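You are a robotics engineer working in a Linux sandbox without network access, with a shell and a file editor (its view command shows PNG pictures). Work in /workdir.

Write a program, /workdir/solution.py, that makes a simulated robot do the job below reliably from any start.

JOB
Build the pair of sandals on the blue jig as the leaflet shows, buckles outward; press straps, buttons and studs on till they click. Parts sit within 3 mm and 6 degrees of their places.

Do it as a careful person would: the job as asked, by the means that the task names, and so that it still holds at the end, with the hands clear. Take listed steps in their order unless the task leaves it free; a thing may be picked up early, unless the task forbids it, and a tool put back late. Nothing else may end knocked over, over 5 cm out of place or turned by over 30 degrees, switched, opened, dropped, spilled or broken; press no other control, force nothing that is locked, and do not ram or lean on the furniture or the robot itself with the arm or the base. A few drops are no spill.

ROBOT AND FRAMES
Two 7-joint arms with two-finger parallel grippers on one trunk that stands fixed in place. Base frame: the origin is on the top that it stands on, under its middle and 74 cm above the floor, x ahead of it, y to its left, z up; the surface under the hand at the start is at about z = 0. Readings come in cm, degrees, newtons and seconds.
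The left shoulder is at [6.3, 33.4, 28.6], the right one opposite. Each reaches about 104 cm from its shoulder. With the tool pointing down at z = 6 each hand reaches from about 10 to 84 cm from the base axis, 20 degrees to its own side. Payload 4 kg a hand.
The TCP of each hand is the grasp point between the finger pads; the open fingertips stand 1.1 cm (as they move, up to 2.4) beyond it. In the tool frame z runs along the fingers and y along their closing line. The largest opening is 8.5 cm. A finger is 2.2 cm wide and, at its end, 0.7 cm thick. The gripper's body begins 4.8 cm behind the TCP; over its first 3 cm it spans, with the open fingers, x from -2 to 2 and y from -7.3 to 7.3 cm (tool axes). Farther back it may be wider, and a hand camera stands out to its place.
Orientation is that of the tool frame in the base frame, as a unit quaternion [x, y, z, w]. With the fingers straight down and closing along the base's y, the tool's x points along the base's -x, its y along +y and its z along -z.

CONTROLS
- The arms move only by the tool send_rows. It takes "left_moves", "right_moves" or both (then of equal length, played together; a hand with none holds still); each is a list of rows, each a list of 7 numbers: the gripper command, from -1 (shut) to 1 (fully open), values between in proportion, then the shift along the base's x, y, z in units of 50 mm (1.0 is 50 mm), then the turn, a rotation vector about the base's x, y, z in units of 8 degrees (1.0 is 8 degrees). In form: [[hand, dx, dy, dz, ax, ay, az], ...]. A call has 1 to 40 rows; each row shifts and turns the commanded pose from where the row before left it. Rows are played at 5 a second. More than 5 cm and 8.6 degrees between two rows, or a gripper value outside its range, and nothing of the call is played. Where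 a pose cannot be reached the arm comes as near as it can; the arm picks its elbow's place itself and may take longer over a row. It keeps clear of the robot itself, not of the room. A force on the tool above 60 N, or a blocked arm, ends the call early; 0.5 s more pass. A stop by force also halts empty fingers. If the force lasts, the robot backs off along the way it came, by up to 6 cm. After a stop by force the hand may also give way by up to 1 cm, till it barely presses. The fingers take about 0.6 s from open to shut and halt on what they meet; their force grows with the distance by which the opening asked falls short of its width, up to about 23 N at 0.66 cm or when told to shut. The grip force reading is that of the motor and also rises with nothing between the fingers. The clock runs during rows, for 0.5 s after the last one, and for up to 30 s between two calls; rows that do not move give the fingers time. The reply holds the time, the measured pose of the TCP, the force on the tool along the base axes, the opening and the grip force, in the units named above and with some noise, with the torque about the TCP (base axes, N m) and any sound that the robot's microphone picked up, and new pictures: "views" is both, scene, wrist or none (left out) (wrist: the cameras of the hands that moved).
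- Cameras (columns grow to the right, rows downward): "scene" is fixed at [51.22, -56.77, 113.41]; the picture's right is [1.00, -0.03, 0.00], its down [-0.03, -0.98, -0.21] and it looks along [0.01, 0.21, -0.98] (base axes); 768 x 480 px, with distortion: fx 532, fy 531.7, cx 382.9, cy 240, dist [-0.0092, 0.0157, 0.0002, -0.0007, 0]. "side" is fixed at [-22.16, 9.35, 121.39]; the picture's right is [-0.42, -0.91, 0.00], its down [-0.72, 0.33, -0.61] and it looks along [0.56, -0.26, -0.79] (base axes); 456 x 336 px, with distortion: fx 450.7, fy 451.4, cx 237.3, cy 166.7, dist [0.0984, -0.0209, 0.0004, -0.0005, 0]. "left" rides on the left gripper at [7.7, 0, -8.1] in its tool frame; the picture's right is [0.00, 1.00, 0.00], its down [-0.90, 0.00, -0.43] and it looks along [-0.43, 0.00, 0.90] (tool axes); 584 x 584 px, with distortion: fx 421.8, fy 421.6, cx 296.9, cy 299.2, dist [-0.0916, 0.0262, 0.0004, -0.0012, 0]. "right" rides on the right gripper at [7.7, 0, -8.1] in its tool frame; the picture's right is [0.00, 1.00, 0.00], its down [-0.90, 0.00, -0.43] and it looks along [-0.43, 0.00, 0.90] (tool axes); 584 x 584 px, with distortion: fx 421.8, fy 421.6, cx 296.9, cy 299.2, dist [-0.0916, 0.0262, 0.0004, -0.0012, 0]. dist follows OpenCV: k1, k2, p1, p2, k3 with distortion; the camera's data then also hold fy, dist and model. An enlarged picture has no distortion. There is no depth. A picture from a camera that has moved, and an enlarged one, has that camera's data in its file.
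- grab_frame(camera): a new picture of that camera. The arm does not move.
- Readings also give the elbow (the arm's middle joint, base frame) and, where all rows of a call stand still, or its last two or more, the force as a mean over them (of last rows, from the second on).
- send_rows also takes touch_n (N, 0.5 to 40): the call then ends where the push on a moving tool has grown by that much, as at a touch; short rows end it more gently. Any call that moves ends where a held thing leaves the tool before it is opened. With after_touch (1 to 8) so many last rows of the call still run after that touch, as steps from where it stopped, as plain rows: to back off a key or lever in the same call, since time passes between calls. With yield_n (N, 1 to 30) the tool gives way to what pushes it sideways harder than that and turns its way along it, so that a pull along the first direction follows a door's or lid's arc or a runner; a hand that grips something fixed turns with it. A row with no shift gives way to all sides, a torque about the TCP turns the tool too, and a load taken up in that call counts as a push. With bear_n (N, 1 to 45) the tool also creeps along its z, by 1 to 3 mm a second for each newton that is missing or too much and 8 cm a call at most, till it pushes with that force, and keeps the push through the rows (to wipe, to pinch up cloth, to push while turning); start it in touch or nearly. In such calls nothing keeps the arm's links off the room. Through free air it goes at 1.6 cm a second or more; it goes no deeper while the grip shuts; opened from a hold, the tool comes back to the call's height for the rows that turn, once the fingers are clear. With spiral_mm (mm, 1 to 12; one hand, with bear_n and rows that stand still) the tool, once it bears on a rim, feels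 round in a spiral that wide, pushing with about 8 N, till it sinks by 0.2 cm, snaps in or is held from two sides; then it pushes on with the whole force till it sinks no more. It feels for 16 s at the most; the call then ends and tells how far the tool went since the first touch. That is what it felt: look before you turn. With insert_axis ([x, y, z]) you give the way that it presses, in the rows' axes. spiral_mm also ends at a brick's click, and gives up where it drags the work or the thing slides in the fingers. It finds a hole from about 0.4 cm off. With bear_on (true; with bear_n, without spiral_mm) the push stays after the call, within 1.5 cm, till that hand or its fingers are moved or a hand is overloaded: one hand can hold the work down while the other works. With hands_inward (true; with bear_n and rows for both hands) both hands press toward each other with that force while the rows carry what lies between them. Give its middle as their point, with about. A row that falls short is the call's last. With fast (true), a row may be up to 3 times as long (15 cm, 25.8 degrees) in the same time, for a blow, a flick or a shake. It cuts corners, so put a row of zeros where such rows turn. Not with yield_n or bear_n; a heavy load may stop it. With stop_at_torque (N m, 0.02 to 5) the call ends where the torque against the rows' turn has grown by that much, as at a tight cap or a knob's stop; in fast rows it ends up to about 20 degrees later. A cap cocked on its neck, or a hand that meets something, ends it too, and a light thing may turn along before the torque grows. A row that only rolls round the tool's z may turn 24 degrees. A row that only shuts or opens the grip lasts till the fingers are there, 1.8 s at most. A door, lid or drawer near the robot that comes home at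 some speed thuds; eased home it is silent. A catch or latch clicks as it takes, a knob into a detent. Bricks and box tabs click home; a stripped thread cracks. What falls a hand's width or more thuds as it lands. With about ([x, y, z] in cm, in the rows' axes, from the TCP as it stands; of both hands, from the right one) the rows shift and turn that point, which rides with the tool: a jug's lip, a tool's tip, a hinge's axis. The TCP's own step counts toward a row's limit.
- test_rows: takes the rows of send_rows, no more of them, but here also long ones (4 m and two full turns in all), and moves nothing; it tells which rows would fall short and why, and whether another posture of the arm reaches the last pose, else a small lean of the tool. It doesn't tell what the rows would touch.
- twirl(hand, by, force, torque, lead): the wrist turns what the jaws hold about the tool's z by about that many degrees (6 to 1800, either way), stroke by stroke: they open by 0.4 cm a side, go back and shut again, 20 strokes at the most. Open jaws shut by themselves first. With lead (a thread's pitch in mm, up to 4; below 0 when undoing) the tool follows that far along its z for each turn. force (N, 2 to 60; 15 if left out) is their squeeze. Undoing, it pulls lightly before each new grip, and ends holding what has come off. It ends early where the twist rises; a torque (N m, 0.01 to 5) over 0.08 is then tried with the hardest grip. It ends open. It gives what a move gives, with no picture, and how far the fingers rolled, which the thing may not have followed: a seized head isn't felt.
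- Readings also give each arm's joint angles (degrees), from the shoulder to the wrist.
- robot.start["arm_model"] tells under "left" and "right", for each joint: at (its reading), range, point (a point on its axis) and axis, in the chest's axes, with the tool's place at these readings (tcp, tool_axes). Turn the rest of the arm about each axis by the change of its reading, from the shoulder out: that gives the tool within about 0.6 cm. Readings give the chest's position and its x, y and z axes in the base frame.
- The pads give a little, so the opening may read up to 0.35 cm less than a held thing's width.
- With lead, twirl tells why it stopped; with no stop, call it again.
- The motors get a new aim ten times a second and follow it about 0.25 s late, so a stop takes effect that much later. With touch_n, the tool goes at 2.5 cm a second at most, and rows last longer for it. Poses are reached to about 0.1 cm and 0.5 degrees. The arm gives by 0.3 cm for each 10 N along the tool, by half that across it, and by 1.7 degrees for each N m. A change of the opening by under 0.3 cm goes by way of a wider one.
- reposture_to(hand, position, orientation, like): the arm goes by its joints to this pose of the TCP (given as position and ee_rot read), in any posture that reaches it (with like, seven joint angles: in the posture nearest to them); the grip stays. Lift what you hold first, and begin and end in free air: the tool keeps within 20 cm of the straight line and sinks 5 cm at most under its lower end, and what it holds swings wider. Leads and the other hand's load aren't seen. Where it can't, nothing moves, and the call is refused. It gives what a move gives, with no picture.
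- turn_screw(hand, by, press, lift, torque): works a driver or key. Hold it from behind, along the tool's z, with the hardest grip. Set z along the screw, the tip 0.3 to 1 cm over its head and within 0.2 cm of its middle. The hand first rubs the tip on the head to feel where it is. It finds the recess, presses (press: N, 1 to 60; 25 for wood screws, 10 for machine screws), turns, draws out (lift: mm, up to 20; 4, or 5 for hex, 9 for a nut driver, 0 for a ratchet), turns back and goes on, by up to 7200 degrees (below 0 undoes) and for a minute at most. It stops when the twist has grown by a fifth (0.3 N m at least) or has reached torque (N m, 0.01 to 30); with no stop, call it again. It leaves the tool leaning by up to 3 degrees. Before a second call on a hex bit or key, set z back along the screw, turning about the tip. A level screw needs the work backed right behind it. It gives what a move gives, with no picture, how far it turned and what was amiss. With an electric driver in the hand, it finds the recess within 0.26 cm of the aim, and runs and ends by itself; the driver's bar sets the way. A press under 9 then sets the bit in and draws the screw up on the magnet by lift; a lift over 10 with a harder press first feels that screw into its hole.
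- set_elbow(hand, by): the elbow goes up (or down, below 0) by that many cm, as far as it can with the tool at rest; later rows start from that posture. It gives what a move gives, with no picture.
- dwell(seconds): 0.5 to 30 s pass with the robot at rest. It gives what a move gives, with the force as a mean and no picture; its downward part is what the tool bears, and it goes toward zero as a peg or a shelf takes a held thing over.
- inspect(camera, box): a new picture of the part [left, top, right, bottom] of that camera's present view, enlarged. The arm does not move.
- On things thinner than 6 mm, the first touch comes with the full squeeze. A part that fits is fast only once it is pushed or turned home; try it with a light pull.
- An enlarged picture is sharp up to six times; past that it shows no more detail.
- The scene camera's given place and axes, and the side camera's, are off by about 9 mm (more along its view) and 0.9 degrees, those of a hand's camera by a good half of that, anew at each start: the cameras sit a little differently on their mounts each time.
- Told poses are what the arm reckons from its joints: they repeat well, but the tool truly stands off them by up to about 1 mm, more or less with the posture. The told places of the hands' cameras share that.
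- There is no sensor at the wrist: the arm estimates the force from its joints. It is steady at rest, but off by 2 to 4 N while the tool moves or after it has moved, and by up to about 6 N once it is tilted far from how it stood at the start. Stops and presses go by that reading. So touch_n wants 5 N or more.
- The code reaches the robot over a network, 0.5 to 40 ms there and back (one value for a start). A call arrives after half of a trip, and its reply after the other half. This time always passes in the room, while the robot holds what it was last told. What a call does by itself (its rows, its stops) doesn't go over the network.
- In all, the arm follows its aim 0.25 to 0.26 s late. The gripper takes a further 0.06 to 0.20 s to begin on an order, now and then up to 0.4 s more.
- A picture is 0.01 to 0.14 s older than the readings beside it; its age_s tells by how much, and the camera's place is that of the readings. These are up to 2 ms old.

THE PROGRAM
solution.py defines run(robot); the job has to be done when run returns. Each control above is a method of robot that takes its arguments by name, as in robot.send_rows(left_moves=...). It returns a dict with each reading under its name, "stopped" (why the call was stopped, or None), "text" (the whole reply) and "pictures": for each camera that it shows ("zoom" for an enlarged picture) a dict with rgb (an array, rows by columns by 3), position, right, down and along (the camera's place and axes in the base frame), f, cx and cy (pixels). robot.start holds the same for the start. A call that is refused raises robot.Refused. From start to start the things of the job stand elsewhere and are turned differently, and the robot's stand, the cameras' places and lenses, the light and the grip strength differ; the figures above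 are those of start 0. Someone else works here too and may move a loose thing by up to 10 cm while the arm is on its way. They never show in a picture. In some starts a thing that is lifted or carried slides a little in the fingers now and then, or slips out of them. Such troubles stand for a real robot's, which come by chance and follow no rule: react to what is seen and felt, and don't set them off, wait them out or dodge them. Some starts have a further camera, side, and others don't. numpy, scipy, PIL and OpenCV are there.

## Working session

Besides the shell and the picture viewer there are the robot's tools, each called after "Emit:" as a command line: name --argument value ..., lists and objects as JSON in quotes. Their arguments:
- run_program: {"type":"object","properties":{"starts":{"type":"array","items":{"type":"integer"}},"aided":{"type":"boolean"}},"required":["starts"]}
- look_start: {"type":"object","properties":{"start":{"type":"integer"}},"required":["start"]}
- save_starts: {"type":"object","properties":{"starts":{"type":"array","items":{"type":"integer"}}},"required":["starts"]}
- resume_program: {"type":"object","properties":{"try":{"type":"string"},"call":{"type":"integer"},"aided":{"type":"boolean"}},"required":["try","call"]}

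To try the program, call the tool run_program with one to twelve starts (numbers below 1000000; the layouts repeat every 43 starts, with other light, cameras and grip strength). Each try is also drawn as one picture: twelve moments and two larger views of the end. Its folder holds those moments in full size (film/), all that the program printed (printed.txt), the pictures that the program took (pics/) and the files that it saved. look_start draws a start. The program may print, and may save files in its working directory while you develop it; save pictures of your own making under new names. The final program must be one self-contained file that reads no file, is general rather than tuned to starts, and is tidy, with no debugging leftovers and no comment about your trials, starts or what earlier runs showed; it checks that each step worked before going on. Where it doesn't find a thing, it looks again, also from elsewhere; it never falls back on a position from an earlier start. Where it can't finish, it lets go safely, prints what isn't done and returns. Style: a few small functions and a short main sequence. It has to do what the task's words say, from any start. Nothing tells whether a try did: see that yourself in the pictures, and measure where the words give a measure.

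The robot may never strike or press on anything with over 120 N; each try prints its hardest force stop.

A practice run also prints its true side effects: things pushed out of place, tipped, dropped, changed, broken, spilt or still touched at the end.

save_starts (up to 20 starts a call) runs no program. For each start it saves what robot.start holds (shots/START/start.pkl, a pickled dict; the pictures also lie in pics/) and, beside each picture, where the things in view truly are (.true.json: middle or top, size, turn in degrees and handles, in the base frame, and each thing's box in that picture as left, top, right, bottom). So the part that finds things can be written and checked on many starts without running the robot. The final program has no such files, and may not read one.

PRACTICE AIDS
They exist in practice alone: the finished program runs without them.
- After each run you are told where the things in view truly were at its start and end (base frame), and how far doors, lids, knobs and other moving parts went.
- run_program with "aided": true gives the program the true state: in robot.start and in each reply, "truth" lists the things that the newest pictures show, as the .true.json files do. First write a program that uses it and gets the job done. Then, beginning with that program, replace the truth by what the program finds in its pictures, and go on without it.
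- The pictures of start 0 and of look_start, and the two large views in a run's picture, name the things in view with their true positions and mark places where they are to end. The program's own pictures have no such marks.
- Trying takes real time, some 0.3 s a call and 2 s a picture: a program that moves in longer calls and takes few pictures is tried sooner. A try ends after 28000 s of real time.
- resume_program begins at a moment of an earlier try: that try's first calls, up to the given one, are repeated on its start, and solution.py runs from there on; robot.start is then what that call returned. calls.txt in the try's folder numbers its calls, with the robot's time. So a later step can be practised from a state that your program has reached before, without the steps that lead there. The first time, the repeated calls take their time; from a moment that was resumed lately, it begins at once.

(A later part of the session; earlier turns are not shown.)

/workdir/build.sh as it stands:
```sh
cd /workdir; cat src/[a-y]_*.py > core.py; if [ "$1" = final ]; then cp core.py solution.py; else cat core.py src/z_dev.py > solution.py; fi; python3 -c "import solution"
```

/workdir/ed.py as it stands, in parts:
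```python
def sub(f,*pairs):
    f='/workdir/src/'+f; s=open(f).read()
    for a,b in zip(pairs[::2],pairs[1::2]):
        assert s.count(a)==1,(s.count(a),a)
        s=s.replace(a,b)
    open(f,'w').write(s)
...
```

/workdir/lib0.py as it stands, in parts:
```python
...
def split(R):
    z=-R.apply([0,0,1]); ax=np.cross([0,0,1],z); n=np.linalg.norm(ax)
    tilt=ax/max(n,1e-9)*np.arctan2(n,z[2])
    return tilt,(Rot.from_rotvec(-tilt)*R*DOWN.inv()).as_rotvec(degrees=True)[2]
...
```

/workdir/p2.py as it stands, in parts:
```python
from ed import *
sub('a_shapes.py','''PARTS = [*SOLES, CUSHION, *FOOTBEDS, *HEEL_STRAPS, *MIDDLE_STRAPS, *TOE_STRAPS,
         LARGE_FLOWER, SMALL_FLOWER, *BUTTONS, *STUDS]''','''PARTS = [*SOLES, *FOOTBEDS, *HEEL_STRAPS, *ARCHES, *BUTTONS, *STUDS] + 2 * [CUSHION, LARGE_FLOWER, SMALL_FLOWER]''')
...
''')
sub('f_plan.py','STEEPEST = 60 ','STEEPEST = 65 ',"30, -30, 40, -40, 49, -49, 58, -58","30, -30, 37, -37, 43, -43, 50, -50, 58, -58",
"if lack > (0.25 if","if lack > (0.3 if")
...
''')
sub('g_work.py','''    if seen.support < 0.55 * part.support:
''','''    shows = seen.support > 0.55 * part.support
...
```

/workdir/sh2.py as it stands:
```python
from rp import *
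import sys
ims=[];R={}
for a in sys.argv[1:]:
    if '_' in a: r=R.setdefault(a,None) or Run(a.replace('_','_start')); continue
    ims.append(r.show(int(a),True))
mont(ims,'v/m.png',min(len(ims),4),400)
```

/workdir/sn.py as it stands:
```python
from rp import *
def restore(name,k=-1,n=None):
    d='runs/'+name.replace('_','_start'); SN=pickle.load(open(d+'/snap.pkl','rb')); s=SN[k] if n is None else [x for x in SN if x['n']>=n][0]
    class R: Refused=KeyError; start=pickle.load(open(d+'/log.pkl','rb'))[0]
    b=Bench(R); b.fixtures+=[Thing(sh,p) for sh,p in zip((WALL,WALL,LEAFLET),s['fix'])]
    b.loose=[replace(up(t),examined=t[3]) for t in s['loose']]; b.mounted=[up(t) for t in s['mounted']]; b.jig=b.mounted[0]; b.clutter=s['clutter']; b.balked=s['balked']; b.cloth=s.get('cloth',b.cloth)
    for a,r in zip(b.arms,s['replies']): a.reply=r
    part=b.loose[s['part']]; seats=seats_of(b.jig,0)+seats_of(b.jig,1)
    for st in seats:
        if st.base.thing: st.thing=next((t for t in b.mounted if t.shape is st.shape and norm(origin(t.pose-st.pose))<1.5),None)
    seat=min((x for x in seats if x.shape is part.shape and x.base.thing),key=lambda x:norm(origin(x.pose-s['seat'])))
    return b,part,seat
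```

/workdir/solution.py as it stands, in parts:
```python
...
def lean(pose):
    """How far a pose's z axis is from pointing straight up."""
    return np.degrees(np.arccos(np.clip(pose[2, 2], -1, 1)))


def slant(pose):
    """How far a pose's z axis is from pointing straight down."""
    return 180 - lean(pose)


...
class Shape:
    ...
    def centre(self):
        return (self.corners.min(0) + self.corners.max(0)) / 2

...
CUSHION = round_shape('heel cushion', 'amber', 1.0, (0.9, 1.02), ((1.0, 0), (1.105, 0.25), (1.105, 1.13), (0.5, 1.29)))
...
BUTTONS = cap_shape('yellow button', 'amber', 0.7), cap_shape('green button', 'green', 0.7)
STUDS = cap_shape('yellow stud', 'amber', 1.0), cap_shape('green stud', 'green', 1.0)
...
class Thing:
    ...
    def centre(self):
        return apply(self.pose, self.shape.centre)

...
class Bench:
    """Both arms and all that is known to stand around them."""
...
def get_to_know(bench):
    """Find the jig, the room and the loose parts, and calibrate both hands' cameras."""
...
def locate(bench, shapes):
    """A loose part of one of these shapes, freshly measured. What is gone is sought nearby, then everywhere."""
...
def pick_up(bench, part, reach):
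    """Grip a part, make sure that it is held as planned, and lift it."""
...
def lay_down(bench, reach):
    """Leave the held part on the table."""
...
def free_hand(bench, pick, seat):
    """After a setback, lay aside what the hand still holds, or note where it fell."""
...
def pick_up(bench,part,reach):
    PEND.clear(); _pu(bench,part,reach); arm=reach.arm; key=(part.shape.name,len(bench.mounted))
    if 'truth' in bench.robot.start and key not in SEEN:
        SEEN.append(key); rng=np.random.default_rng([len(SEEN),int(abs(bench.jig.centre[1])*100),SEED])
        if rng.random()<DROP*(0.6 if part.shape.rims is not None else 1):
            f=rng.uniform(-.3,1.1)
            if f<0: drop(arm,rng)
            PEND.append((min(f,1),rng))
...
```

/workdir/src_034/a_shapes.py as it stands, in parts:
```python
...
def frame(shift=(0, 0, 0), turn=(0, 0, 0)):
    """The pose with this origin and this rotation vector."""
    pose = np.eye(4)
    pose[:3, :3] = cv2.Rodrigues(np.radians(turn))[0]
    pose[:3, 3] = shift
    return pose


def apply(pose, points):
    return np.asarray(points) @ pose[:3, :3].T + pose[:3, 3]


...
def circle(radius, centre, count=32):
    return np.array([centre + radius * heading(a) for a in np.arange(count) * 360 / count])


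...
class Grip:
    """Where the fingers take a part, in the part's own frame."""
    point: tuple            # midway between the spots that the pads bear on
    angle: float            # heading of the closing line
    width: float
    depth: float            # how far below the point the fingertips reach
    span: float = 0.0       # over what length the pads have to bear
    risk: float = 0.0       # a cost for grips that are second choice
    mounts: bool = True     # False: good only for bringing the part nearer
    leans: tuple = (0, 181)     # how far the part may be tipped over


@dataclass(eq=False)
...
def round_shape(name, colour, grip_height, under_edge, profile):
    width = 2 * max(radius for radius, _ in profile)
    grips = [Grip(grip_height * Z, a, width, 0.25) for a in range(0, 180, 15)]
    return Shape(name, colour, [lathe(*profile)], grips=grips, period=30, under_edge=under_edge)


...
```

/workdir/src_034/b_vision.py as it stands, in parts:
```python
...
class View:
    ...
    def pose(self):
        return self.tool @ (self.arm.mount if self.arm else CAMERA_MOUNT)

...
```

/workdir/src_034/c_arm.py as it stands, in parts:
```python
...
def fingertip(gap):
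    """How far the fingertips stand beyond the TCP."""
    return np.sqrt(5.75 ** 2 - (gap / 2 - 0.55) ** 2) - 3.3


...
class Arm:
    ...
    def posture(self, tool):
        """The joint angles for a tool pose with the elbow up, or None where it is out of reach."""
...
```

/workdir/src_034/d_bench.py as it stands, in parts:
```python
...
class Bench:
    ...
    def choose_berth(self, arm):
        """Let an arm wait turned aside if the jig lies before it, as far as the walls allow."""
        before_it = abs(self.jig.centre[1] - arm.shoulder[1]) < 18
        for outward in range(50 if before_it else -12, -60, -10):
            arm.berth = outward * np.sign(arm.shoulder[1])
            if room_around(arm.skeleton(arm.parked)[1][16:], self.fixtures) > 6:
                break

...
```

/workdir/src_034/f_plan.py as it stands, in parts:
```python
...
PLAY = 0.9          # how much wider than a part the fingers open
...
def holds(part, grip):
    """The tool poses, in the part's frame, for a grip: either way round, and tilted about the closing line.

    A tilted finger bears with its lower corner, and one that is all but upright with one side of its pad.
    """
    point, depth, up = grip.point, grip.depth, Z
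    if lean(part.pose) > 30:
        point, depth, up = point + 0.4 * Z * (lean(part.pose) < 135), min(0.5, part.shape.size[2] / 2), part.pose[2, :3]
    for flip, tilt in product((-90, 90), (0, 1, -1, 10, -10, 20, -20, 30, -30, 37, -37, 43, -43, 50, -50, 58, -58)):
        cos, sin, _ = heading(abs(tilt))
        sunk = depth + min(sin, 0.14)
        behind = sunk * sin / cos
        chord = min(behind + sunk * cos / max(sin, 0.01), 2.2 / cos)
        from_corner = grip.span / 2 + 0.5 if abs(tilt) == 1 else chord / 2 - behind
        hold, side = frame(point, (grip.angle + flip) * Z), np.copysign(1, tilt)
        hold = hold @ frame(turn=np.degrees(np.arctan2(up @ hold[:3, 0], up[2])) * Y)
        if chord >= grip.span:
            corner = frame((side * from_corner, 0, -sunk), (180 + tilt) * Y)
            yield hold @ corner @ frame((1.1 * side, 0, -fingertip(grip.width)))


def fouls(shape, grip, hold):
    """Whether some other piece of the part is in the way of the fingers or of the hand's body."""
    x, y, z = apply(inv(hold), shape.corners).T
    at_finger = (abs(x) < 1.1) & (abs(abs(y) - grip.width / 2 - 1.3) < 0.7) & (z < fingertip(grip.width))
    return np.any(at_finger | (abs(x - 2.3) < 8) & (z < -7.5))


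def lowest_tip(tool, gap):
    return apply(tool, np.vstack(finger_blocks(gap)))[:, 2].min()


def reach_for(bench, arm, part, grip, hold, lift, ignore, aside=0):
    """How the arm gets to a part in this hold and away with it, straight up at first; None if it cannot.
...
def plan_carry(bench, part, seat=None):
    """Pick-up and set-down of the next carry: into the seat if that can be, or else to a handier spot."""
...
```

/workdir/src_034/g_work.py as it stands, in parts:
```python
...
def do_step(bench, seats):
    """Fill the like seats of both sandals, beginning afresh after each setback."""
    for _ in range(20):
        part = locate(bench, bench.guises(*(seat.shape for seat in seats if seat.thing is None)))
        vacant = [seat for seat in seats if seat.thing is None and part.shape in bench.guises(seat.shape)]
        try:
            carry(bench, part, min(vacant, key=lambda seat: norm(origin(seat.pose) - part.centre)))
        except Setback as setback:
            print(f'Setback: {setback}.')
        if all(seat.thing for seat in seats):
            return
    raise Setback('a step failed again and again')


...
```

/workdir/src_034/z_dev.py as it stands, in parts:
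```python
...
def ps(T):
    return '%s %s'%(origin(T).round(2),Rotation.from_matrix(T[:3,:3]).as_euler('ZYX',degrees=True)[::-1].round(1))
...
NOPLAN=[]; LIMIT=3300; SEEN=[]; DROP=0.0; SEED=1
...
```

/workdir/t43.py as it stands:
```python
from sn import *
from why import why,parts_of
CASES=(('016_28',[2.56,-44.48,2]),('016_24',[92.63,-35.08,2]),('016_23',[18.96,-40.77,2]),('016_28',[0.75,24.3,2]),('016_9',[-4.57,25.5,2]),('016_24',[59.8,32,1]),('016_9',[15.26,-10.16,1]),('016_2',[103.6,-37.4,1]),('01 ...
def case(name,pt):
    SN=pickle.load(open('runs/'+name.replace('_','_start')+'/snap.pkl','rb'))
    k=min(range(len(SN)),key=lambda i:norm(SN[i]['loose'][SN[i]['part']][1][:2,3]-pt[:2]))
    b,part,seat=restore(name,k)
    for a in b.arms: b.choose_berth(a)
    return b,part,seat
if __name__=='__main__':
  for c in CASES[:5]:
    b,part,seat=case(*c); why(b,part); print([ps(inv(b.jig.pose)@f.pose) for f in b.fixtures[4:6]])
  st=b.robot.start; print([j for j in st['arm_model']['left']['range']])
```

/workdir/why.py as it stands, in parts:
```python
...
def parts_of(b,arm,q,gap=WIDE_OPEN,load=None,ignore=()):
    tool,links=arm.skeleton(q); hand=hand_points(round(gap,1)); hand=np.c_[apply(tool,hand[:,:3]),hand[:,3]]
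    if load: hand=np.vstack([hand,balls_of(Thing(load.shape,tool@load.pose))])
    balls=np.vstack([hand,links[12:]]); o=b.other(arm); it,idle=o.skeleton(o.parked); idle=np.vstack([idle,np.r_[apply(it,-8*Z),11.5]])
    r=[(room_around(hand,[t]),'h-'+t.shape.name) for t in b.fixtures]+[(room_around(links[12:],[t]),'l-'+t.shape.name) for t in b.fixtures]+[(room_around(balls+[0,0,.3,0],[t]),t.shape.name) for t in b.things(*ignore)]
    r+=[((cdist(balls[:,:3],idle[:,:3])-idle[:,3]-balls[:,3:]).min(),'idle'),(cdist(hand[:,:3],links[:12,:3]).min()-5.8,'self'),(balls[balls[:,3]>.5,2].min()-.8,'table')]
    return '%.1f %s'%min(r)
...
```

View /workdir/v/m.png

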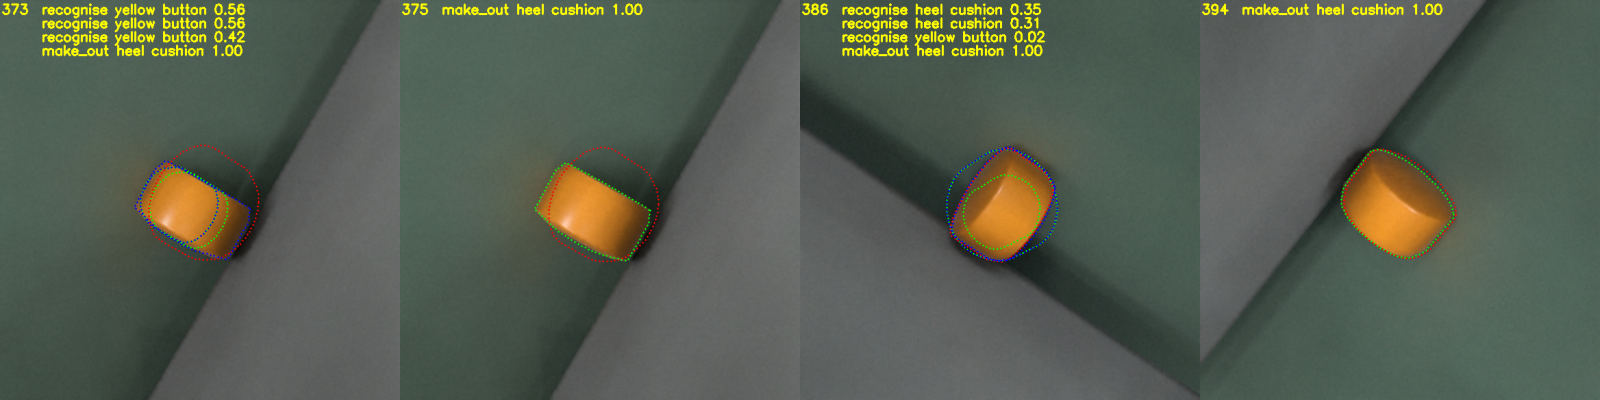

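```bash
cd /workdir && python3 - <<'E'
from ed import *
sub('a_shapes.py','''    leans: tuple = (0, 181)     # how far the part may be tipped over
''','''    leans: tuple = (0, 181)     # how far the part may be tipped over
    pitch: float = 0.0      # 90: the closing line runs from face to face
''','''    width = 2 * max(radius for radius, _ in profile)
    grips = [Grip(grip_height * Z, a, width, 0.25) for a in range(0, 180, 15)]
''','''    radius, height = np.max(profile, axis=0)
    grips = [Grip(grip_height * Z, a, 2 * radius, 0.25) for a in range(0, 180, 15)]
    grips.append(Grip((height / 2 - 0.4) * Z, 0, height, 0.5, risk=200, mounts=False, leans=(65, 115), pitch=90))
''')
sub('f_plan.py','''        hold, side = frame(point, (grip.angle + flip) * Z), np.copysign(1, tilt)
        hold = hold @ frame(turn=np.degrees(np.arctan2(up @ hold[:3, 0], up[2])) * Y)
''','''        hold, side = frame(point, grip.pitch * Y) @ frame(turn=(grip.angle + flip) * Z), np.copysign(1, tilt)
        hold = hold @ frame(turn=np.degrees(np.arctan2(up @ hold[:3, 0], up @ hold[:3, 2])) * Y)
''')
sub('g_work.py','for _ in range(20):','for _ in range(30):')
E
sh build.sh; cat > t113.py <<'E'
from t43 import *
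for n in 375,384,394,410:
  b,part,seat=restore('034_112',n=n)
  for a in b.arms: b.choose_berth(a)
  for b.tightest in -.35,-.65,-.95:
    pick,put=S.plan_carry(b,part,seat)
    if pick: print('   ',pick.grip.pitch,ps(pick.low),pick.opening,ps(put.low))
E
python3 t113.py;  grep -nE 'NOPLAN|PLAN|Setback|DRAG|FLIP|see ' runs/034_start87/log.txt | grep -i -E 'green stud' | cut -c1-190 | tail -42
```

```text
NOPLAN heel cushion [ 78.95 -40.11   1.07] [ 92.3   1.9 178.9]
NOPLAN heel cushion [ 78.95 -40.11   1.07] [ 92.3   1.9 178.9]
NOPLAN heel cushion [ 78.95 -40.11   1.07] [ 92.3   1.9 178.9]
NOPLAN heel cushion [ 79.   -40.17   1.01] [  90.9    4.3 -180. ]
NOPLAN heel cushion [ 79.   -40.17   1.01] [  90.9    4.3 -180. ]
NOPLAN heel cushion [ 79.   -40.17   1.01] [  90.9    4.3 -180. ]
NOPLAN heel cushion [ 78.94 -40.19   1.07] [ 91.7 -12.5 178.8]
630:  see #581 #583 green stud (1.00) -> green stud [ 78.57 -36.18   0.  ] [-0.   0.   2.9] 1.00 cpu 0.5
631:PLAN green stud [ 78.57 -36.18   0.  ] [-0.   0.   2.9] 1.0 right tilt 10 cost 70 60 home cpu 1.6
641:Setback: the green stud slipped out of the fingers.
644:  see #594 #596 green stud (1.00) -> green stud [ 78.67 -37.32   0.  ] [0.  0.  2.7] 0.00 cpu 1.0
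648:  see #600 #602 green stud (0.98) -> green stud [ 72.51 -37.     0.32] [-0.   0.  21.7] 1.00 cpu 13.9
651:  FLIP #604 green stud True [] 
653:PLAN green stud [ 72.5  -37.     1.21] [180.    0.   24.3] 1.0 right tilt 30 cost 1825 665 RELAY [ 61.38 -10.15   1.  ] [88.6 45.  44. ] cpu 5.8
683:  see #633 #635 green stud (1.00) -> green stud [ 63.25 -11.69   0.27] [0.  0.  7.6] 1.00 cpu 23.4
686:  FLIP #637 green stud True [] 
688:PLAN green stud [ 63.21 -11.68   1.21] [180.    0.    6.5] 1.0 right tilt 30 cost 1824 664 RELAY [56.95 -6.06  1.  ] [ 89.  -15.   30.3] cpu 10.0
716:  see #664 #666 green stud (1.00) -> green stud [58.25 -8.54  0.28] [0.  0.  2.1] 1.00 cpu 23.1
719:  FLIP #668 green stud True [] 
721:PLAN green stud [58.22 -8.54  1.21] [180.   -0.   -0.3] 1.0 right tilt 30 cost 1825 663 RELAY [ 57.28 -52.73   1.  ] [ 88.8 -30.  -29.4] cpu 10.9
728:Setback: the green stud is no longer where it was.
731:  see #676 #678 green stud (1.00) -> green stud [58.22 -8.54  1.21] [-180.     0.    -0.3] 0.00 cpu 0.2
735:  see #682 #684 green stud (1.00) -> green stud [56.16  0.57  0.31] [-0.   0.   4.5] 0.95 cpu 5.3
738:  FLIP #686 green stud True [] 
740:PLAN green stud [56.16  0.56  1.21] [180.    0.    5.1] 0.96 right tilt 30 cost 1827 665 RELAY [47.26 -1.64  1.  ] [89.  0. 45.] cpu 4.5
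770:  see #715 #717 green stud (1.00) -> green stud [49.45 -3.8   0.34] [-0.  -0.  -6.7] 1.00 cpu 10.7
773:  FLIP #719 green stud True [] 
775:PLAN green stud [49.44 -3.81  1.21] [-180.     0.    -6.9] 1.0 right tilt 30 cost 1826 664 RELAY [ 61.38 -10.15   1.  ] [ 88.6 -45.   46. ] cpu 6.9
803:  see #746 #748 green stud (1.00) -> green stud [ 63.55 -12.08   0.3 ] [-0.  0.  4.] 1.00 cpu 11.1
806:  FLIP #750 green stud True [] 
808:PLAN green stud [ 63.52 -12.08   1.21] [180.   -0.    4.4] 1.0 right tilt 30 cost 1826 663 RELAY [ 57.28 -52.73   1.  ] [ 88.8 -30.  -29.4] cpu 6.4
823:Setback: the green stud slipped out of the fingers.
826:  see #766 #768 green stud (1.00) -> green stud [ 62.24 -26.38   1.33] [155.4   6.4 -10.6] 0.00 cpu 0.3
836:  see #784 #786 green stud (0.50) -> green stud [ 85.46 -39.47   1.02] [ 89.8  -3.6 118.8] 0.93 cpu 14.3
837:PLAN green stud [ 85.46 -39.47   1.02] [ 89.8  -3.6 118.8] 0.93 right tilt 15 cost 1874 66 RELAY [ 58.62 -51.39   1.  ] [ 89.  -15.  120.3] cpu 9.3
859:  see #809 #807 green stud (1.00) -> green stud [ 58.62 -51.5    1.03] [ 91.3 -17.6 119.3] 0.93 cpu 10.0
860:PLAN green stud [ 58.62 -51.5    1.03] [ 91.3 -17.6 119.3] 0.93 right tilt 3 cost 1693 17 RELAY [ 48.73 -49.96   1.  ] [ 89.  -15.  120.3] cpu 2.0
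878:  see #828 #826 green stud (1.00) -> green stud [ 48.79 -49.96   1.07] [ 91.9 -17.3 119.5] 0.94 cpu 11.6
879:PLAN green stud [ 48.79 -49.96   1.07] [ 91.9 -17.3 119.5] 0.94 right tilt 37 cost 220 456 RELAY [ 64.86 -44.82   0.  ] [  0.   0. 180.] cpu 3.1
903:  see #853 #851 green stud (1.00) -> green stud [ 64.8 -44.6   0. ] [ 0.   0.  -4.8] 1.00 cpu 0.4
906:  FLIP #855 green stud False [] 
907:PLAN green stud [ 64.8 -44.6   0. ] [ 0.   0.  -4.8] 1.0 right tilt 0 cost 5 4 home cpu 0.2Traceback (most recent call last):
  File "/workdir/t113.py", line 6, in <module>
    pick,put=S.plan_carry(b,part,seat)
             ~~~~~~~~~~~~^^^^^^^^^^^^^
  File "/workdir/solution.py", line 1964, in plan_carry
    if len(NOPLAN)>6: NOPLAN.clear(); raise KeyError
                                      ^^^^^^^^^^^^^^
KeyError
```

```bash
cd /workdir && cat > t113.py <<'E'
from t43 import *
for n in 394,:
  b,part,seat=restore('034_112',n=n)
  for a in b.arms: b.choose_berth(a)
  g=part.shape.grips[-1]; b.tightest=-.95
  for h in holds(part,g):
    low=part.pose@h
    if low[0,2]>.2:
      print(ps(low),round(lowest_tip(low,g.width),2),fouls(part.shape,g,h),[(parts_of(b,a,q,g.width+PLAY,ignore=[part]),reach_for(b,a,part,g,h,1.8,[part]) is not None) for a in b.arms if (q:=a.posture(low)) is not None])
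E
python3 t113.py; sed -n 653,716p runs/034_start87/log.txt | cut -c1-150 | grep -v repo
```

```text
[ 78.38 -39.48   3.09] [178.2 -20.   -0.3] 0.37 False [('-6.6 h-wall', False)]
[ 78.31 -39.48   3.08] [178.1 -30.    0.1] 0.37 False [('-4.6 h-wall', False)]
[ 78.17 -39.48   3.03] [177.9 -37.    0.4] 0.37 False [('-3.0 h-wall', False)]
[ 78.04 -39.48   2.95] [177.7 -43.    0.7] 0.37 False [('-1.8 h-wall', False)]
[ 77.9  -39.48   2.82] [177.4 -50.    1.1] 0.37 False [('-1.7 h-wall', False)]
[ 77.77 -39.48   2.64] [176.9 -58.    1.8] 0.37 False [('-1.7 h-wall', False)]
[ 78.38 -39.48   3.09] [-178.2   20.   179.7] 0.37 False []
[ 78.31 -39.48   3.08] [-178.1   30.  -179.9] 0.37 False []
[ 78.17 -39.48   3.03] [-177.9   37.  -179.6] 0.37 False [('-1.8 h-wall', False)]
[ 78.04 -39.48   2.95] [-177.7   43.  -179.3] 0.37 False []
[ 77.9  -39.48   2.82] [-177.4   50.  -178.9] 0.37 False []
[ 77.77 -39.48   2.64] [-176.9   58.  -178.2] 0.37 False []
PLAN green stud [ 72.5  -37.     1.21] [180.    0.   24.3] 1.0 right tilt 30 cost 1825 665 RELAY [ 61.38 -10.15   1.  ] [88.6 45.  44. ] cpu 5.8
   #606 t1116 send r p[ 72.28 -37.56   4.58] F[-0.  1.  1.] gap 2.88  
  fit #607 close_in green stud [ 0.03 -0.05  0.01] [-0.  -0.  -0.3] 0.84
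   #608 t1119 send r p[ 72.28 -37.58   2.78] F[-0.  2. -0.] gap 2.88  
   #609 t1120 send r p[ 72.28 -37.59   2.6 ] F[-1.  3.  2.] gap 2.88  
   #610 t1121 send r p[ 72.28 -37.59   2.61] F[-0.  3.  0.] gap 2.88  
   #611 t1122 send r p[ 72.27 -37.53   2.65] F[0. 2. 1.] gap 2.01  
  load #612 [ 0.22  0.01 -0.  ] [-0.   0.  -0.1] 0.69
   #613 t1124 send r p[ 70.54 -42.27  13.26] F[ 2.  1. -1.] gap 2.01  
   #614 t1127 send r p[ 65.69 -31.05  13.85] F[-0.  2. -1.] gap 2.01  
   #616 t1130 send r p[ 60.33 -23.24  15.9 ] F[ 1. -1. -2.] gap 2.01  
   #618 t1132 send r p[ 55.66 -17.7   19.5 ] F[ 1.  0. -3.] gap 2.01  
   #620 t1134 send r p[ 53.34 -13.25  15.47] F[-0. -1. -2.] gap 2.01  
   #622 t1137 send r p[51.62 -6.87 13.37] F[ 0.  1. -2.] gap 2.01  
   #624 t1140 send r p[48.8   2.4  12.15] F[-0. -0.  0.] gap 2.01  
  load #626 [-0.05 -0.01 -0.  ] [-0.   0.   0.4] 1.00
   #627 t1149 send r p[60.29 -9.02  3.41] F[-2.  2.  1.] gap 2.01  
   #628 t1152 send r p[60.3  -8.98  2.16] F[-2.  2.  2.] gap 2.01  TOUCH
   #629 t1153 send r p[60.29 -8.98  2.15] F[-2.  2.  2.] gap 2.88  
   #630 t1156 send r p[48.8   2.42 12.09] F[-1.  1. -0.] gap 2.88  
   #631 t1158 send r p[48.81  2.41 12.07] F[-1.  2.  0.] gap 8.49  
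  see #633 #635 green stud (1.00) -> green stud [ 63.25 -11.69   0.27] [0.  0.  7.6] 1.00 cpu 23.4
  fit #637 shows_underside green stud [-0.01  0.02  0.  ] [0.  0.  0.6] 1.00
  FLIP #637 green stud True [] 
  fit #635 settled green stud [-0.02 -0.02  0.  ] [-0.  -0.   4.2] 0.44
PLAN green stud [ 63.21 -11.68   1.21] [180.    0.    6.5] 1.0 right tilt 30 cost 1824 664 RELAY [56.95 -6.06  1.  ] [ 89.  -15.   30.3] cpu 10.0
   #639 t1210 send r p[ 63.38 -12.27   4.54] F[ 0.  0. -1.] gap 2.91  
  fit #640 close_in green stud [-0.04 -0.03  0.01] [-0.   0.  -5.6] 0.84
   #641 t1212 send r p[ 63.4  -12.16   2.79] F[0. 0. 1.] gap 2.91  
   #642 t1213 send r p[ 63.42 -12.18   2.62] F[ 0. -1.  3.] gap 2.91  
   #643 t1214 send r p[ 63.42 -12.19   2.62] F[ 0. -1.  1.] gap 2.91  
   #644 t1216 send r p[ 63.43 -12.22   2.67] F[-1.  0.  0.] gap 2.01  
  load #645 [ 0.15 -0.   -0.01] [0.  0.  0.1] 0.78
   #646 t1218 send r p[ 65.29 -16.9   13.29] F[-0.  2. -1.] gap 2.01  
   #647 t1220 send r p[ 58.48 -14.38  10.85] F[ 2. -0. -2.] gap 2.01  
   #649 t1223 send r p[ 55.12 -13.41  11.81] F[ 1.  2. -1.] gap 2.01  
   #651 t1226 send r p[ 54.81 -12.68  10.76] F[-0.  1.  0.] gap 2.01  
   #653 t1228 send r p[55.47 -9.92 10.97] F[-2.  0.  1.] gap 2.01  
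   #655 t1231 send r p[56.14 -4.68 12.13] F[-0.  1. -2.] gap 2.01  
  load #657 [-0.05  0.    0.  ] [0. 0. 0.] 1.00
   #658 t1236 send r p[56.15 -4.71  3.31] F[-2.  0.  0.] gap 2.01  
   #659 t1239 send r p[56.17 -4.62  2.16] F[0. 0. 2.] gap 2.01  TOUCH
   #660 t1241 send r p[56.17 -4.62  2.14] F[0. 0. 0.] gap 2.91  
   #661 t1242 send r p[56.14 -4.67 12.06] F[ 1. -0. -1.] gap 2.91  
   #662 t1244 send r p[56.15 -4.67 12.04] F[ 1. -0. -1.] gap 8.52  
  see #664 #666 green stud (1.00) -> green stud [58.25 -8.54  0.28] [0.  0.  2.1] 1.00 cpu 23.1
```

```bash
cd /workdir && python3 - <<'E'
from ed import *
sub('a_shapes.py','''    grips.append(Grip((height / 2 - 0.4) * Z, 0, height, 0.5, risk=200, mounts=False, leans=(65, 115), pitch=90))
''','''    grips += [Grip(point, 0, height, 0.5, risk=300, mounts=False, leans=(65, 115), pitch=90)
              for point in circle(1.0, (height / 2 - 0.4) * Z, 12)]
''')
E
sh build.sh; cat > t113.py <<'E'
from t43 import *
for n in 375,384,394,410:
  b,part,seat=restore('034_112',n=n)
  for a in b.arms: b.choose_berth(a)
  for b.tightest in -.65,-.95:
    S.NOPLAN.clear(); pick,put=S.plan_carry(b,part,seat)
    if pick: print('   ',b.tightest,pick.grip.pitch,ps(pick.low),pick.opening,ps(put.low),apply(inv(pick.low),part.centre)-fingertip(1.2)*Z,pick.grounded)
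E
python3 t113.py; cat > t114.py <<'E'
import glob,re
for f in sorted(glob.glob('runs/02[5-9]*/log.txt')+glob.glob('runs/03*/log.txt')):
    T=open(f).read().split('\nPLAN ')
    for a,b in zip(T,T[1:]):
        m=re.match(r'(\w+ (?:stud|button|cushion)) \[.*?\] \[ *-?(1[678]\d)',a)
        if m and 'Setback' not in a and b.startswith(m[1]):
            L=[float(x) for x in re.findall(r'load #\d+ \[ *(\S+)',a)]
            z=re.findall(r'send \w p\[.* (\S+) *\] F.*\n.*send \w p\[.* (\S+) *\] F.*TOUCH',a)
            print(f[5:17],m[1],re.search(r'tilt \d+',a)[0],L,[round(float(p)-float(q),2) for p,q in z[-1:]],re.search(r'\] \[ *(\S+)',b)[1])
E
python3 t114.py
```

```text
PLAN heel cushion [ 78.95 -40.11   1.07] [ 92.3   1.9 178.9] 1.0 right tilt 50 cost 3054 19 RELAY [ 40.55 -22.36   1.1 ] [ 88.5 -48.1 -92. ] cpu 2.8
    -0.65 90 [ 76.89 -40.35   2.83] [176.4 -49.9   1.6] 4.1899999999999995 [ 39.95 -22.31   3.81] [-179.     0.    86.9] [-0.01 -1.    0.25] False
PLAN heel cushion [ 78.95 -40.11   1.07] [ 92.3   1.9 178.9] 1.0 right tilt 43 cost 2833 16 RELAY [ 40.75 -21.85   1.1 ] [  88.7  -41.1 -130.2] cpu 2.8
    -0.95 90 [ 77.05 -39.35   2.91] [176.8 -43.    1. ] 2.19 [ 40.22 -21.55   3.78] [-179.    -0.    48.9] [0.12 0.   0.22] False
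NOPLAN heel cushion [ 79.   -40.17   1.01] [  90.9    4.3 -180. ]
PLAN heel cushion [ 79.   -40.17   1.01] [  90.9    4.3 -180. ] 1.0 right tilt 30 cost 2805 12 RELAY [ 40.63 -22.04   1.1 ] [  88.9  -25.7 -115.2] cpu 2.6
    -0.95 90 [ 77.36 -39.49   2.95] [-179.    30.  -179.5] 2.19 [ 39.9  -22.18   3.62] [ 179.     0.  -115.7] [-0.44 -0.    0.06] False
PLAN heel cushion [ 78.94 -40.19   1.07] [ 91.7 -12.5 178.8] 1.0 right tilt 50 cost 3033 19 RELAY [ 40.59 -22.15   1.1 ] [  87.8  -62.5 -105.6] cpu 2.8
    -0.65 90 [ 76.9  -40.46   3.07] [177.4 -50.    1.1] 4.1899999999999995 [ 40.09 -21.76   3.95] [-179.     0.    72.5] [-0.22 -1.    0.39] False
PLAN heel cushion [ 78.94 -40.19   1.07] [ 91.7 -12.5 178.8] 1.0 right tilt 43 cost 2818 19 RELAY [31.35 16.37  1.1 ] [ 88.2 -55.5 170.9] cpu 3.0
    -0.95 90 [ 77.06 -39.46   3.17] [177.7 -43.    0.7] 2.19 [31.52 16.94  3.95] [-179.     0.   -10.5] [-0.06  0.    0.39] False
NOPLAN heel cushion [ 79.   -40.17   1.04] [  89.3  -44.7 -178.4]
PLAN heel cushion [ 79.   -40.17   1.04] [  89.3  -44.7 -178.4] 1.0 right tilt 30 cost 2752 10 RELAY [ 40.66 -21.99   1.1 ] [  86.2  -74.6 -116. ] cpu 2.4
    -0.95 90 [ 77.38 -39.58   3.33] [ 179.4   30.  -179.1] 2.19 [ 40.02 -21.91   3.89] [ 179.     0.  -119.7] [-0.25 -0.    0.33] False
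027_start56/ heel cushion tilt 50 [-0.0, 0.11] [1.08] -91.5
034_start104 yellow stud tilt 37 [0.1, -0.04] [1.26] 91.6
034_start87/ green stud tilt 30 [0.22, -0.05] [1.25] 180.
034_start87/ green stud tilt 30 [0.15, -0.05] [1.15] 180.
034_start87/ green stud tilt 30 [0.0, -0.02] [1.02] -180.
034_start87/ green stud tilt 30 [0.13, -0.05] [1.16] 180.
```

```bash
cd /workdir && sed -i "s/02\[5-9\]\*/0[012]*/" t114.py && python3 t114.py; python3 sh2.py 034_87 612 626 645 657
```

```text
017_start1/l heel cushion tilt 40 [-0.26, 0.01] [0.86] -88.1
017_start1/l heel cushion tilt 40 [0.11, 0.0] [1.19] 91.9
017_start1/l yellow button tilt 40 [-0.0, 0.0] [1.02] -89.4
017_start1/l yellow stud tilt 40 [0.0, -0.03] [1.03] -89.9
017_start1/l yellow stud tilt 40 [0.0, -0.0] [0.98] -180.
017_start1/l yellow stud tilt 40 [-0.0, 0.0] [1.01] 90.1
017_start12/ heel cushion tilt 40 [-0.13, 0.0] [0.84] -88.1
017_start12/ heel cushion tilt 40 [0.0, 0.0] [0.97] 90.4
017_start12/ yellow button tilt 30 [-0.06, -0.0] [0.92] 180.
017_start12/ yellow button tilt 58 [-0.05, 0.0] [1.12] 180.
017_start12/ yellow button tilt 40 [-0.13, -0.0] [0.85] 90.6
017_start12/ yellow stud tilt 40 [-0.4, -0.0] [0.6] -89.8
017_start12/ yellow stud tilt 40 [0.07, -0.05] [1.08] -180.
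017_start12/ yellow stud tilt 30 [0.0, -0.04] [1.01] 90.4
017_start14/ heel cushion tilt 40 [0.16, -0.0] [1.18] -88.1
017_start14/ heel cushion tilt 20 [0.0, -0.0] [1.05] 90.9
017_start14/ yellow button tilt 40 [-0.24, 0.0] [0.81] -90.9
017_start14/ yellow button tilt 40 [0.0, -0.03] [1.1] 91.
017_start14/ yellow stud tilt 40 [-0.0, 0.0] [1.11] -89.7
017_start14/ yellow stud tilt 40 [0.15, -0.05] [1.18] -180.
017_start14/ yellow stud tilt 20 [0.04, -0.02] [0.95] 91.1
017_start2/l heel cushion tilt 40 [0.0, 0.0] [1.08] -87.7
017_start2/l heel cushion tilt 40 [0.0, 0.0] [1.05] 91.6
017_start2/l yellow stud tilt 20 [-0.14, 0.0] [0.62] 180.
017_start21/ heel cushion tilt 40 [-0.0, -0.04] [0.97] -89.4
017_start21/ heel cushion tilt 40 [0.26, 0.0] [1.24] 92.
017_start21/ yellow button tilt 20 [0.03, 0.0] [0.95] -91.
017_start21/ yellow button tilt 40 [0.3, -0.0] [1.31] 92.9
017_start21/ yellow stud tilt 58 [-0.04, 1.04] [1.03] -88.7
017_start21/ yellow stud tilt 40 [0.0, -0.02] [1.04] 180.
017_start26/ heel cushion tilt 40 [0.17, 0.01] [1.19] -90.8
017_start26/ heel cushion tilt 40 [0.22, -0.01] [1.28] 92.1
017_start26/ yellow button tilt 40 [-0.05, -0.0] [1.03] -84.
017_start26/ yellow button tilt 40 [-0.0, -0.0] [1.1] 177.9
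017_start26/ yellow button tilt 30 [0.0, -0.0] [1.15] 91.5
017_start26/ yellow stud tilt 40 [0.0, -0.03] [1.02] -86.5
017_start26/ yellow stud tilt 40 [-0.0, -0.03] [1.02] -91.
017_start26/ yellow stud tilt 40 [0.0, -0.0] [1.04] -180.
017_start28/ heel cushion tilt 40 [-0.53, 0.0] [0.48] -87.7
017_start28/ heel cushion tilt 49 [-0.09, 0.22] [1.09] 90.9
017_start28/ yellow button tilt 40 [-0.07, -0.04] [1.01] 180.
017_start28/ yellow button tilt 40 [-0.68, -0.0] [0.39] 88.3
017_start28/ yellow stud tilt 30 [0.0, 0.0] [0.94] -90.9
017_start28/ yellow stud tilt 40 [-0.29, 0.0] [0.71] -90.7
017_start5/l heel cushion tilt 40 [-0.19, 0.0] [0.85] -88.3
017_start5/l heel cushion tilt 40 [-0.0, 0.04] [1.03] 91.
017_start5/l yellow button tilt 40 [-0.07, 0.03] [0.96] 180.
017_start5/l yellow button tilt 40 [0.0, 0.0] [1.02] -91.8
017_start5/l yellow button tilt 40 [-0.65, -0.0] [0.45] 93.2
018_start1/l yellow stud tilt 40 [0.06, -0.0] [1.15] 179.8
018_start1/l yellow stud tilt 40 [0.22, 0.0] [1.29] -179.5
018_start1/l yellow stud tilt 40 [0.0, 0.0] [1.02] 179.5
018_start1/l yellow stud tilt 40 [0.06, -0.0] [1.14] 179.7
018_start1/l yellow stud tilt 40 [0.04, 0.0] [1.16] 179.6
018_start1/l yellow stud tilt 40 [0.13, -0.0] [1.18] 179.9
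018_start1/l yellow stud tilt 40 [0.16, -0.0] [1.18] 179.5
018_start1/l yellow stud tilt 40 [0.26, 0.0] [1.31] 179.1
018_start1/l yellow stud tilt 40 [0.01, -0.03] [1.09] 179.6
018_start10/ green stud tilt 40 [0.41, -0.0] [1.41] -177.2
018_start10/ green stud tilt 40 [0.06, -0.14] [1.18] -178.9
018_start10/ green stud tilt 40 [0.11, -0.11] [1.12] 91.
018_start13/ yellow stud tilt 40 [0.09, -0.0] [1.1] 178.8
018_start13/ yellow stud tilt 40 [0.1, 0.0] [1.12] 178.9
018_start13/ yellow stud tilt 40 [0.02, -0.05] [1.08] -177.7
018_start13/ yellow stud tilt 40 [0.09, -0.05] [1.1] 179.1
018_start13/ yellow stud tilt 40 [0.13, 0.0] [1.14] 178.5
018_start13/ yellow stud tilt 40 [0.08, -0.04] [1.11] 178.8
018_start13/ yellow stud tilt 40 [0.1, 0.0] [1.15] -179.5
018_start13/ yellow stud tilt 40 [0.12, -0.04] [1.07] -178.6
018_start13/ yellow stud tilt 40 [0.17, 0.0] [1.22] 179.3
018_start14/ yellow button tilt 40 [0.0, 0.0] [1.01] 178.8
018_start14/ yellow button tilt 40 [0.1, -0.0] [1.09] 0.
018_start21/ green button tilt 40 [0.38, -0.1] [1.37] -174.6
018_start21/ green button tilt 40 [0.13, -0.08] [1.14] -176.3
018_start21/ green button tilt 40 [0.0, -0.05] [1.05] 125.1
018_start26/ yellow button tilt 40 [0.08, -0.06] [1.1] 89.6
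018_start26/ green stud tilt 40 [0.21, -0.13] [1.08] 179.6
018_start26/ green stud tilt 40 [0.24, -0.07] [1.28] 179.2
018_start26/ green stud tilt 40 [0.14, -0.06] [1.13] 179.8
018_start26/ green stud tilt 40 [0.24, -0.0] [1.19] -179.2
018_start26/ green stud tilt 40 [0.09, -0.0] [1.1] -179.6
018_start26/ green stud tilt 40 [0.09, -0.0] [1.13] 179.4
018_start26/ green stud tilt 40 [0.3, -0.07] [1.31] 179.7
018_start26/ green stud tilt 40 [0.22, -0.06] [1.24] 179.9
018_start4/l yellow stud tilt 40 [-0.0, 0.0] [1.06] 90.6
018_start5/l yellow button tilt 40 [0.08, -0.06] [1.15] 91.7
018_start5/l green stud tilt 40 [0.28, -0.12] [1.27] -179.3
018_start5/l green stud tilt 40 [0.13, -0.16] [1.23] -177.8
018_start5/l green stud tilt 40 [0.11, -0.2] [1.13] -179.1
018_start5/l green stud tilt 40 [0.38, -0.11] [1.42] -176.5
018_start5/l green stud tilt 40 [0.07, -0.13] [1.09] -179.3
018_start5/l green stud tilt 40 [0.13, 0.0] [1.11] -178.5
018_start5/l green stud tilt 40 [0.3, -0.31] [1.3] -179.1
018_start5/l green stud tilt 40 [0.34, -0.14] [1.37] -179.6
018_start5/l green stud tilt 40 [0.14, 0.0] [1.12] -179.9
018_start5/l green stud tilt 40 [0.0, -0.0] [1.07] 178.2
018_start5/l green stud tilt 40 [0.0, -0.05] [0.99] 179.9
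018_start5/l green stud tilt 40 [0.3, 0.0] [1.35] 178.8
019_start11/ heel cushion tilt 30 [0.0, -0.04] [0.98] 180.
019_start11/ heel cushion tilt 30 [0.0, -0.0] [0.93] -88.3
019_start11/ heel cushion tilt 30 [0.0, 0.0] [0.98] -92.9
019_start11/ yellow button tilt 30 [0.0, -0.0] [0.95] -92.
019_start11/ yellow button tilt 30 [0.25, 0.0] [1.21] 92.4
019_start11/ yellow stud tilt 30 [0.06, -0.0] [1.07] 180.
019_start11/ yellow stud tilt 30 [0.15, -0.04] [1.18] -85.6
019_start13/ heel cushion tilt 30 [0.17, 0.0] [1.12] -87.3
019_start13/ heel cushion tilt 37 [0.07, 0.0] [1.11] 92.5
019_start13/ yellow button tilt 30 [-0.0, -0.02] [0.99] -180.
019_start13/ yellow button tilt 30 [0.14, -0.03] [1.06] 86.
019_start13/ yellow stud tilt 37 [0.04, -0.02] [1.04] 180.
019_start13/ yellow stud tilt 30 [0.12, -0.0] [1.11] 180.
019_start13/ yellow stud tilt 37 [-0.03, 0.02] [0.86] 89.5
020_start2/l yellow stud tilt 30 [0.1, 0.0] [1.07] -180.
020_start2/l yellow stud tilt 30 [0.0, -0.02] [1.01] -180.
020_start2/l yellow stud tilt 30 [0.03, 0.0] [1.05] 180.
020_start2/l yellow stud tilt 30 [0.01, -0.09] [1.0] 90.5
020_start24/ yellow stud tilt 30 [0.14, -0.1] [1.19] 88.5
020_start24/ yellow stud tilt 30 [0.16, -0.03] [1.19] -180.
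020_start24/ yellow stud tilt 30 [0.11, -0.0] [1.23] 180.
020_start24/ yellow stud tilt 30 [0.13, -0.03] [1.17] 90.8
023_start47/ heel cushion tilt 30 [0.05, -0.0] [1.06] 92.4
027_start56/ heel cushion tilt 50 [-0.0, 0.11] [1.08] -91.5
034_start104 yellow stud tilt 37 [0.1, -0.04] [1.26] 91.6
034_start87/ green stud tilt 30 [0.22, -0.05] [1.25] 180.
034_start87/ green stud tilt 30 [0.15, -0.05] [1.15] 180.
034_start87/ green stud tilt 30 [0.0, -0.02] [1.02] -180.
034_start87/ green stud tilt 30 [0.13, -0.05] [1.16] 180.
```

View /workdir/v/m.png

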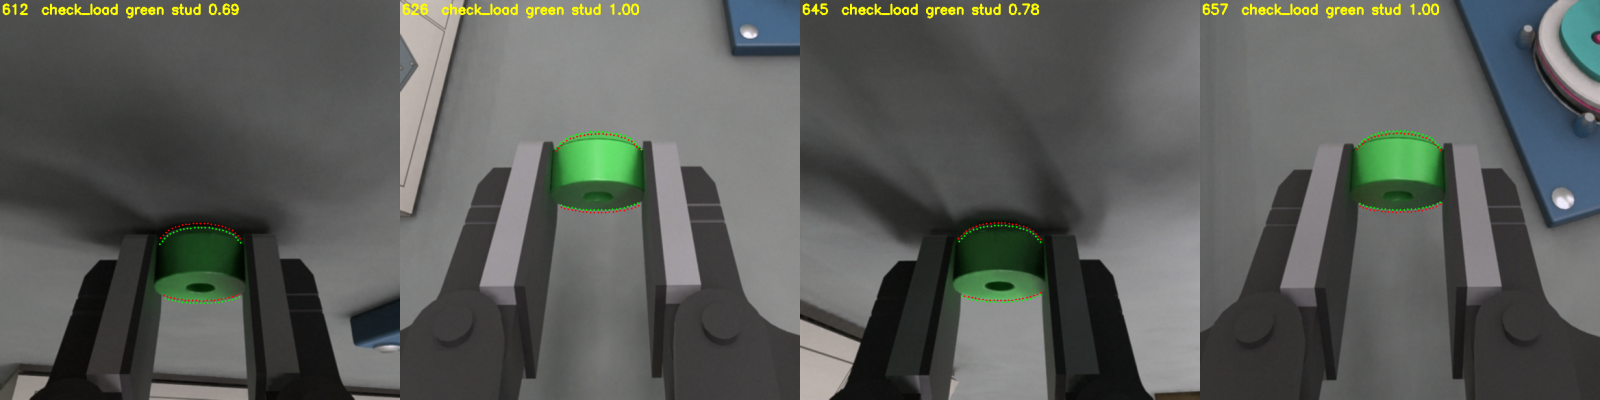

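```bash
cd /workdir; tail -32 runs/020_start2/solution.py; grep END runs/020*/printed.txt
```

```text
            f=rng.uniform(-.3,1.1)
            if f<0: drop(arm,rng)
            PEND.append((min(f,1),rng))
_gl=Arm.glide
def _g(arm,joints):
    if PEND and arm.load:
        f,rng=PEND.pop(); _gl(arm,arm.joints+f*(joints-arm.joints)); drop(arm,rng)
    return _gl(arm,joints)
Arm.glide=_g
_ds=do_step
def do_step(bench,seats):
    seats=[s for s in seats if s.base.thing]
    try: seats and _ds(bench,seats)
    except (Setback,KeyError) as e: print('Not done (dev):',[s.shape.name for s in seats if not s.thing],e)
_bi=Bench.__init__
def _b(s,robot):
    global BENCH; _bi(s,robot); BENCH=s
Bench.__init__=_b
_run=run
def run(robot):
    rec=Rec(robot); import sys; out=sys.stdout
    if type(robot).__name__!='Replay': sys.stdout=open('log.txt','w',buffering=1)
    try: _run(rec)
    except Exception: traceback.print_exc(file=__import__('sys').stdout)
    finally:
        if type(robot).__name__!='Replay':
            pickle.dump((robot.start,LOG),open('log.pkl','wb'))
        pickle.dump(SNAP,open('snap.pkl','wb'))
        pickle.dump((VIEWS,FITS,{a.name:a.mount for a in BENCH.arms}),open('fits.pkl','wb'))
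        if type(robot).__name__!='Replay':
            sys.stdout=out; print(''.join([l for l in open('log.txt') if l.startswith(('Not','Trace','Setb','Both')) and 'slipped' not in l][-4:]),end='')
        print('END sim %.0f real %.0f cpu %.0f pics %d'%(rec.t,time.time()-T0,time.process_time(),NPIC[0]))
runs/020_start11/printed.txt:END sim 878 real 1480 cpu 145 pics 170
runs/020_start17/printed.txt:END sim 1099 real 1705 cpu 92 pics 189
runs/020_start18/printed.txt:END sim 1375 real 2139 cpu 115 pics 219
runs/020_start19/printed.txt:END sim 1491 real 2273 cpu 175 pics 225
runs/020_start2/printed.txt:END sim 1678 real 2620 cpu 216 pics 262
runs/020_start22/printed.txt:END sim 1275 real 1901 cpu 84 pics 198
runs/020_start23/printed.txt:END sim 2022 real 2967 cpu 322 pics 268
runs/020_start24/printed.txt:END sim 1844 real 2822 cpu 191 pics 286
runs/020_start25/printed.txt:END sim 1847 real 2889 cpu 376 pics 300
runs/020_start28/printed.txt:END sim 2092 real 2844 cpu 298 pics 306
runs/020_start29/printed.txt:END sim 1364 real 2097 cpu 132 pics 207
runs/020_start7/printed.txt:END sim 1756 real 2578 cpu 167 pics 247
```

```bash
cd /workdir && python3 - <<'E'
from ed import *
sub('f_plan.py','''with one side of its pad.
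''','''with one side of its pad.
    A round part on its crown is taken so far from that corner that, laid on its side, it meets the table first.
''','''else chord / 2 - behind
''','''else chord / 2 - behind
        if part.shape.period == 30 and lean(part.pose) > 135 and abs(tilt) >= 30:
            from_corner = 0.58 * cos / sin
''')
E
sh build.sh; cat > exp_flip.py <<'E'

LIMIT=900
def _run(robot):
    global tip_left,drawback
    b=Bench(robot); get_to_know(b); k=int(abs(b.jig.centre[1])*1000)%12
    shape=[STUDS[1],BUTTONS[1],STUDS[1],CUSHION,STUDS[1],BUTTONS[1]][k%6]; b.upset.add(shape); tl,db=tip_left,drawback; faced=False; tested=False
    for _ in range(20):
        part=locate(b,[shape]); L=lean(part.pose); print('Setb EXP',shape.name,round(L))
        if L>135: tip_left,drawback=tl,db; tested=True
        elif L>60 and tested and not faced:
            faced=True; tip_left=tl; drawback=lambda s,g,h:800+3000*(g.pitch==0)+50*abs(slant(part.pose@h)-43); print('FACE')
        else:
            tip_left=lambda s,h:min(slant(h)+42,180); drawback=lambda s,g,h:g.risk+30*(200-min(tip_left(s,h),150))+3000*g.pitch
        try:
            pick,put=plan_carry(b,part); pick_up(b,part,pick); lay_down(b,put)
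        except Setback as e:
            print('Setback',e); free_hand(b,pick,None)
E
cat exp_flip.py >> solution.py; python3 - <<'E'
from t43 import *
tl,db=S.tip_left,S.drawback
for n in 583,604,809:
    b,part,seat=restore('034_87',n=n)
    for a in b.arms: b.choose_berth(a)
    if lean(part.pose)>135: S.tip_left,S.drawback=tl,db
    else: S.tip_left=lambda s,h:min(slant(h)+42,180); S.drawback=lambda s,g,h:g.risk+30*(200-min(S.tip_left(s,h),150))+3000*g.pitch
    pick,put=S.plan_carry(b,part); print(put.lift,lean(put.seat.pose))
E
```

```text
PLAN green stud [ 78.57 -36.18   0.  ] [-0.   0.   2.9] 1.0 right tilt 58 cost 3359 397 RELAY [ 47.96 -50.77   1.13] [100.3  14.8  17.7] cpu 31.7
1.556896792879642 99.9999999998821
PLAN green stud [ 72.5  -37.     1.21] [180.    0.   24.3] 1.0 right tilt 30 cost 1825 416 RELAY [ 61.38 -10.15   1.  ] [88.6 45.  44. ] cpu 5.1
1.0 88.999999999822
PLAN green stud [ 58.62 -51.5    1.03] [ 91.3 -17.6 119.3] 0.93 right tilt 20 cost 1612 349 RELAY [45.41 -9.8   1.34] [154.   -6.7 151.5] cpu 30.3
1.6102181457526594 153.24847994456556
```

```bash
cd /workdir && echo 'onward_cost=lambda *a:0' >> exp_flip.py && sh build.sh && cat exp_flip.py >> solution.py
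```

```text
(no output)
```

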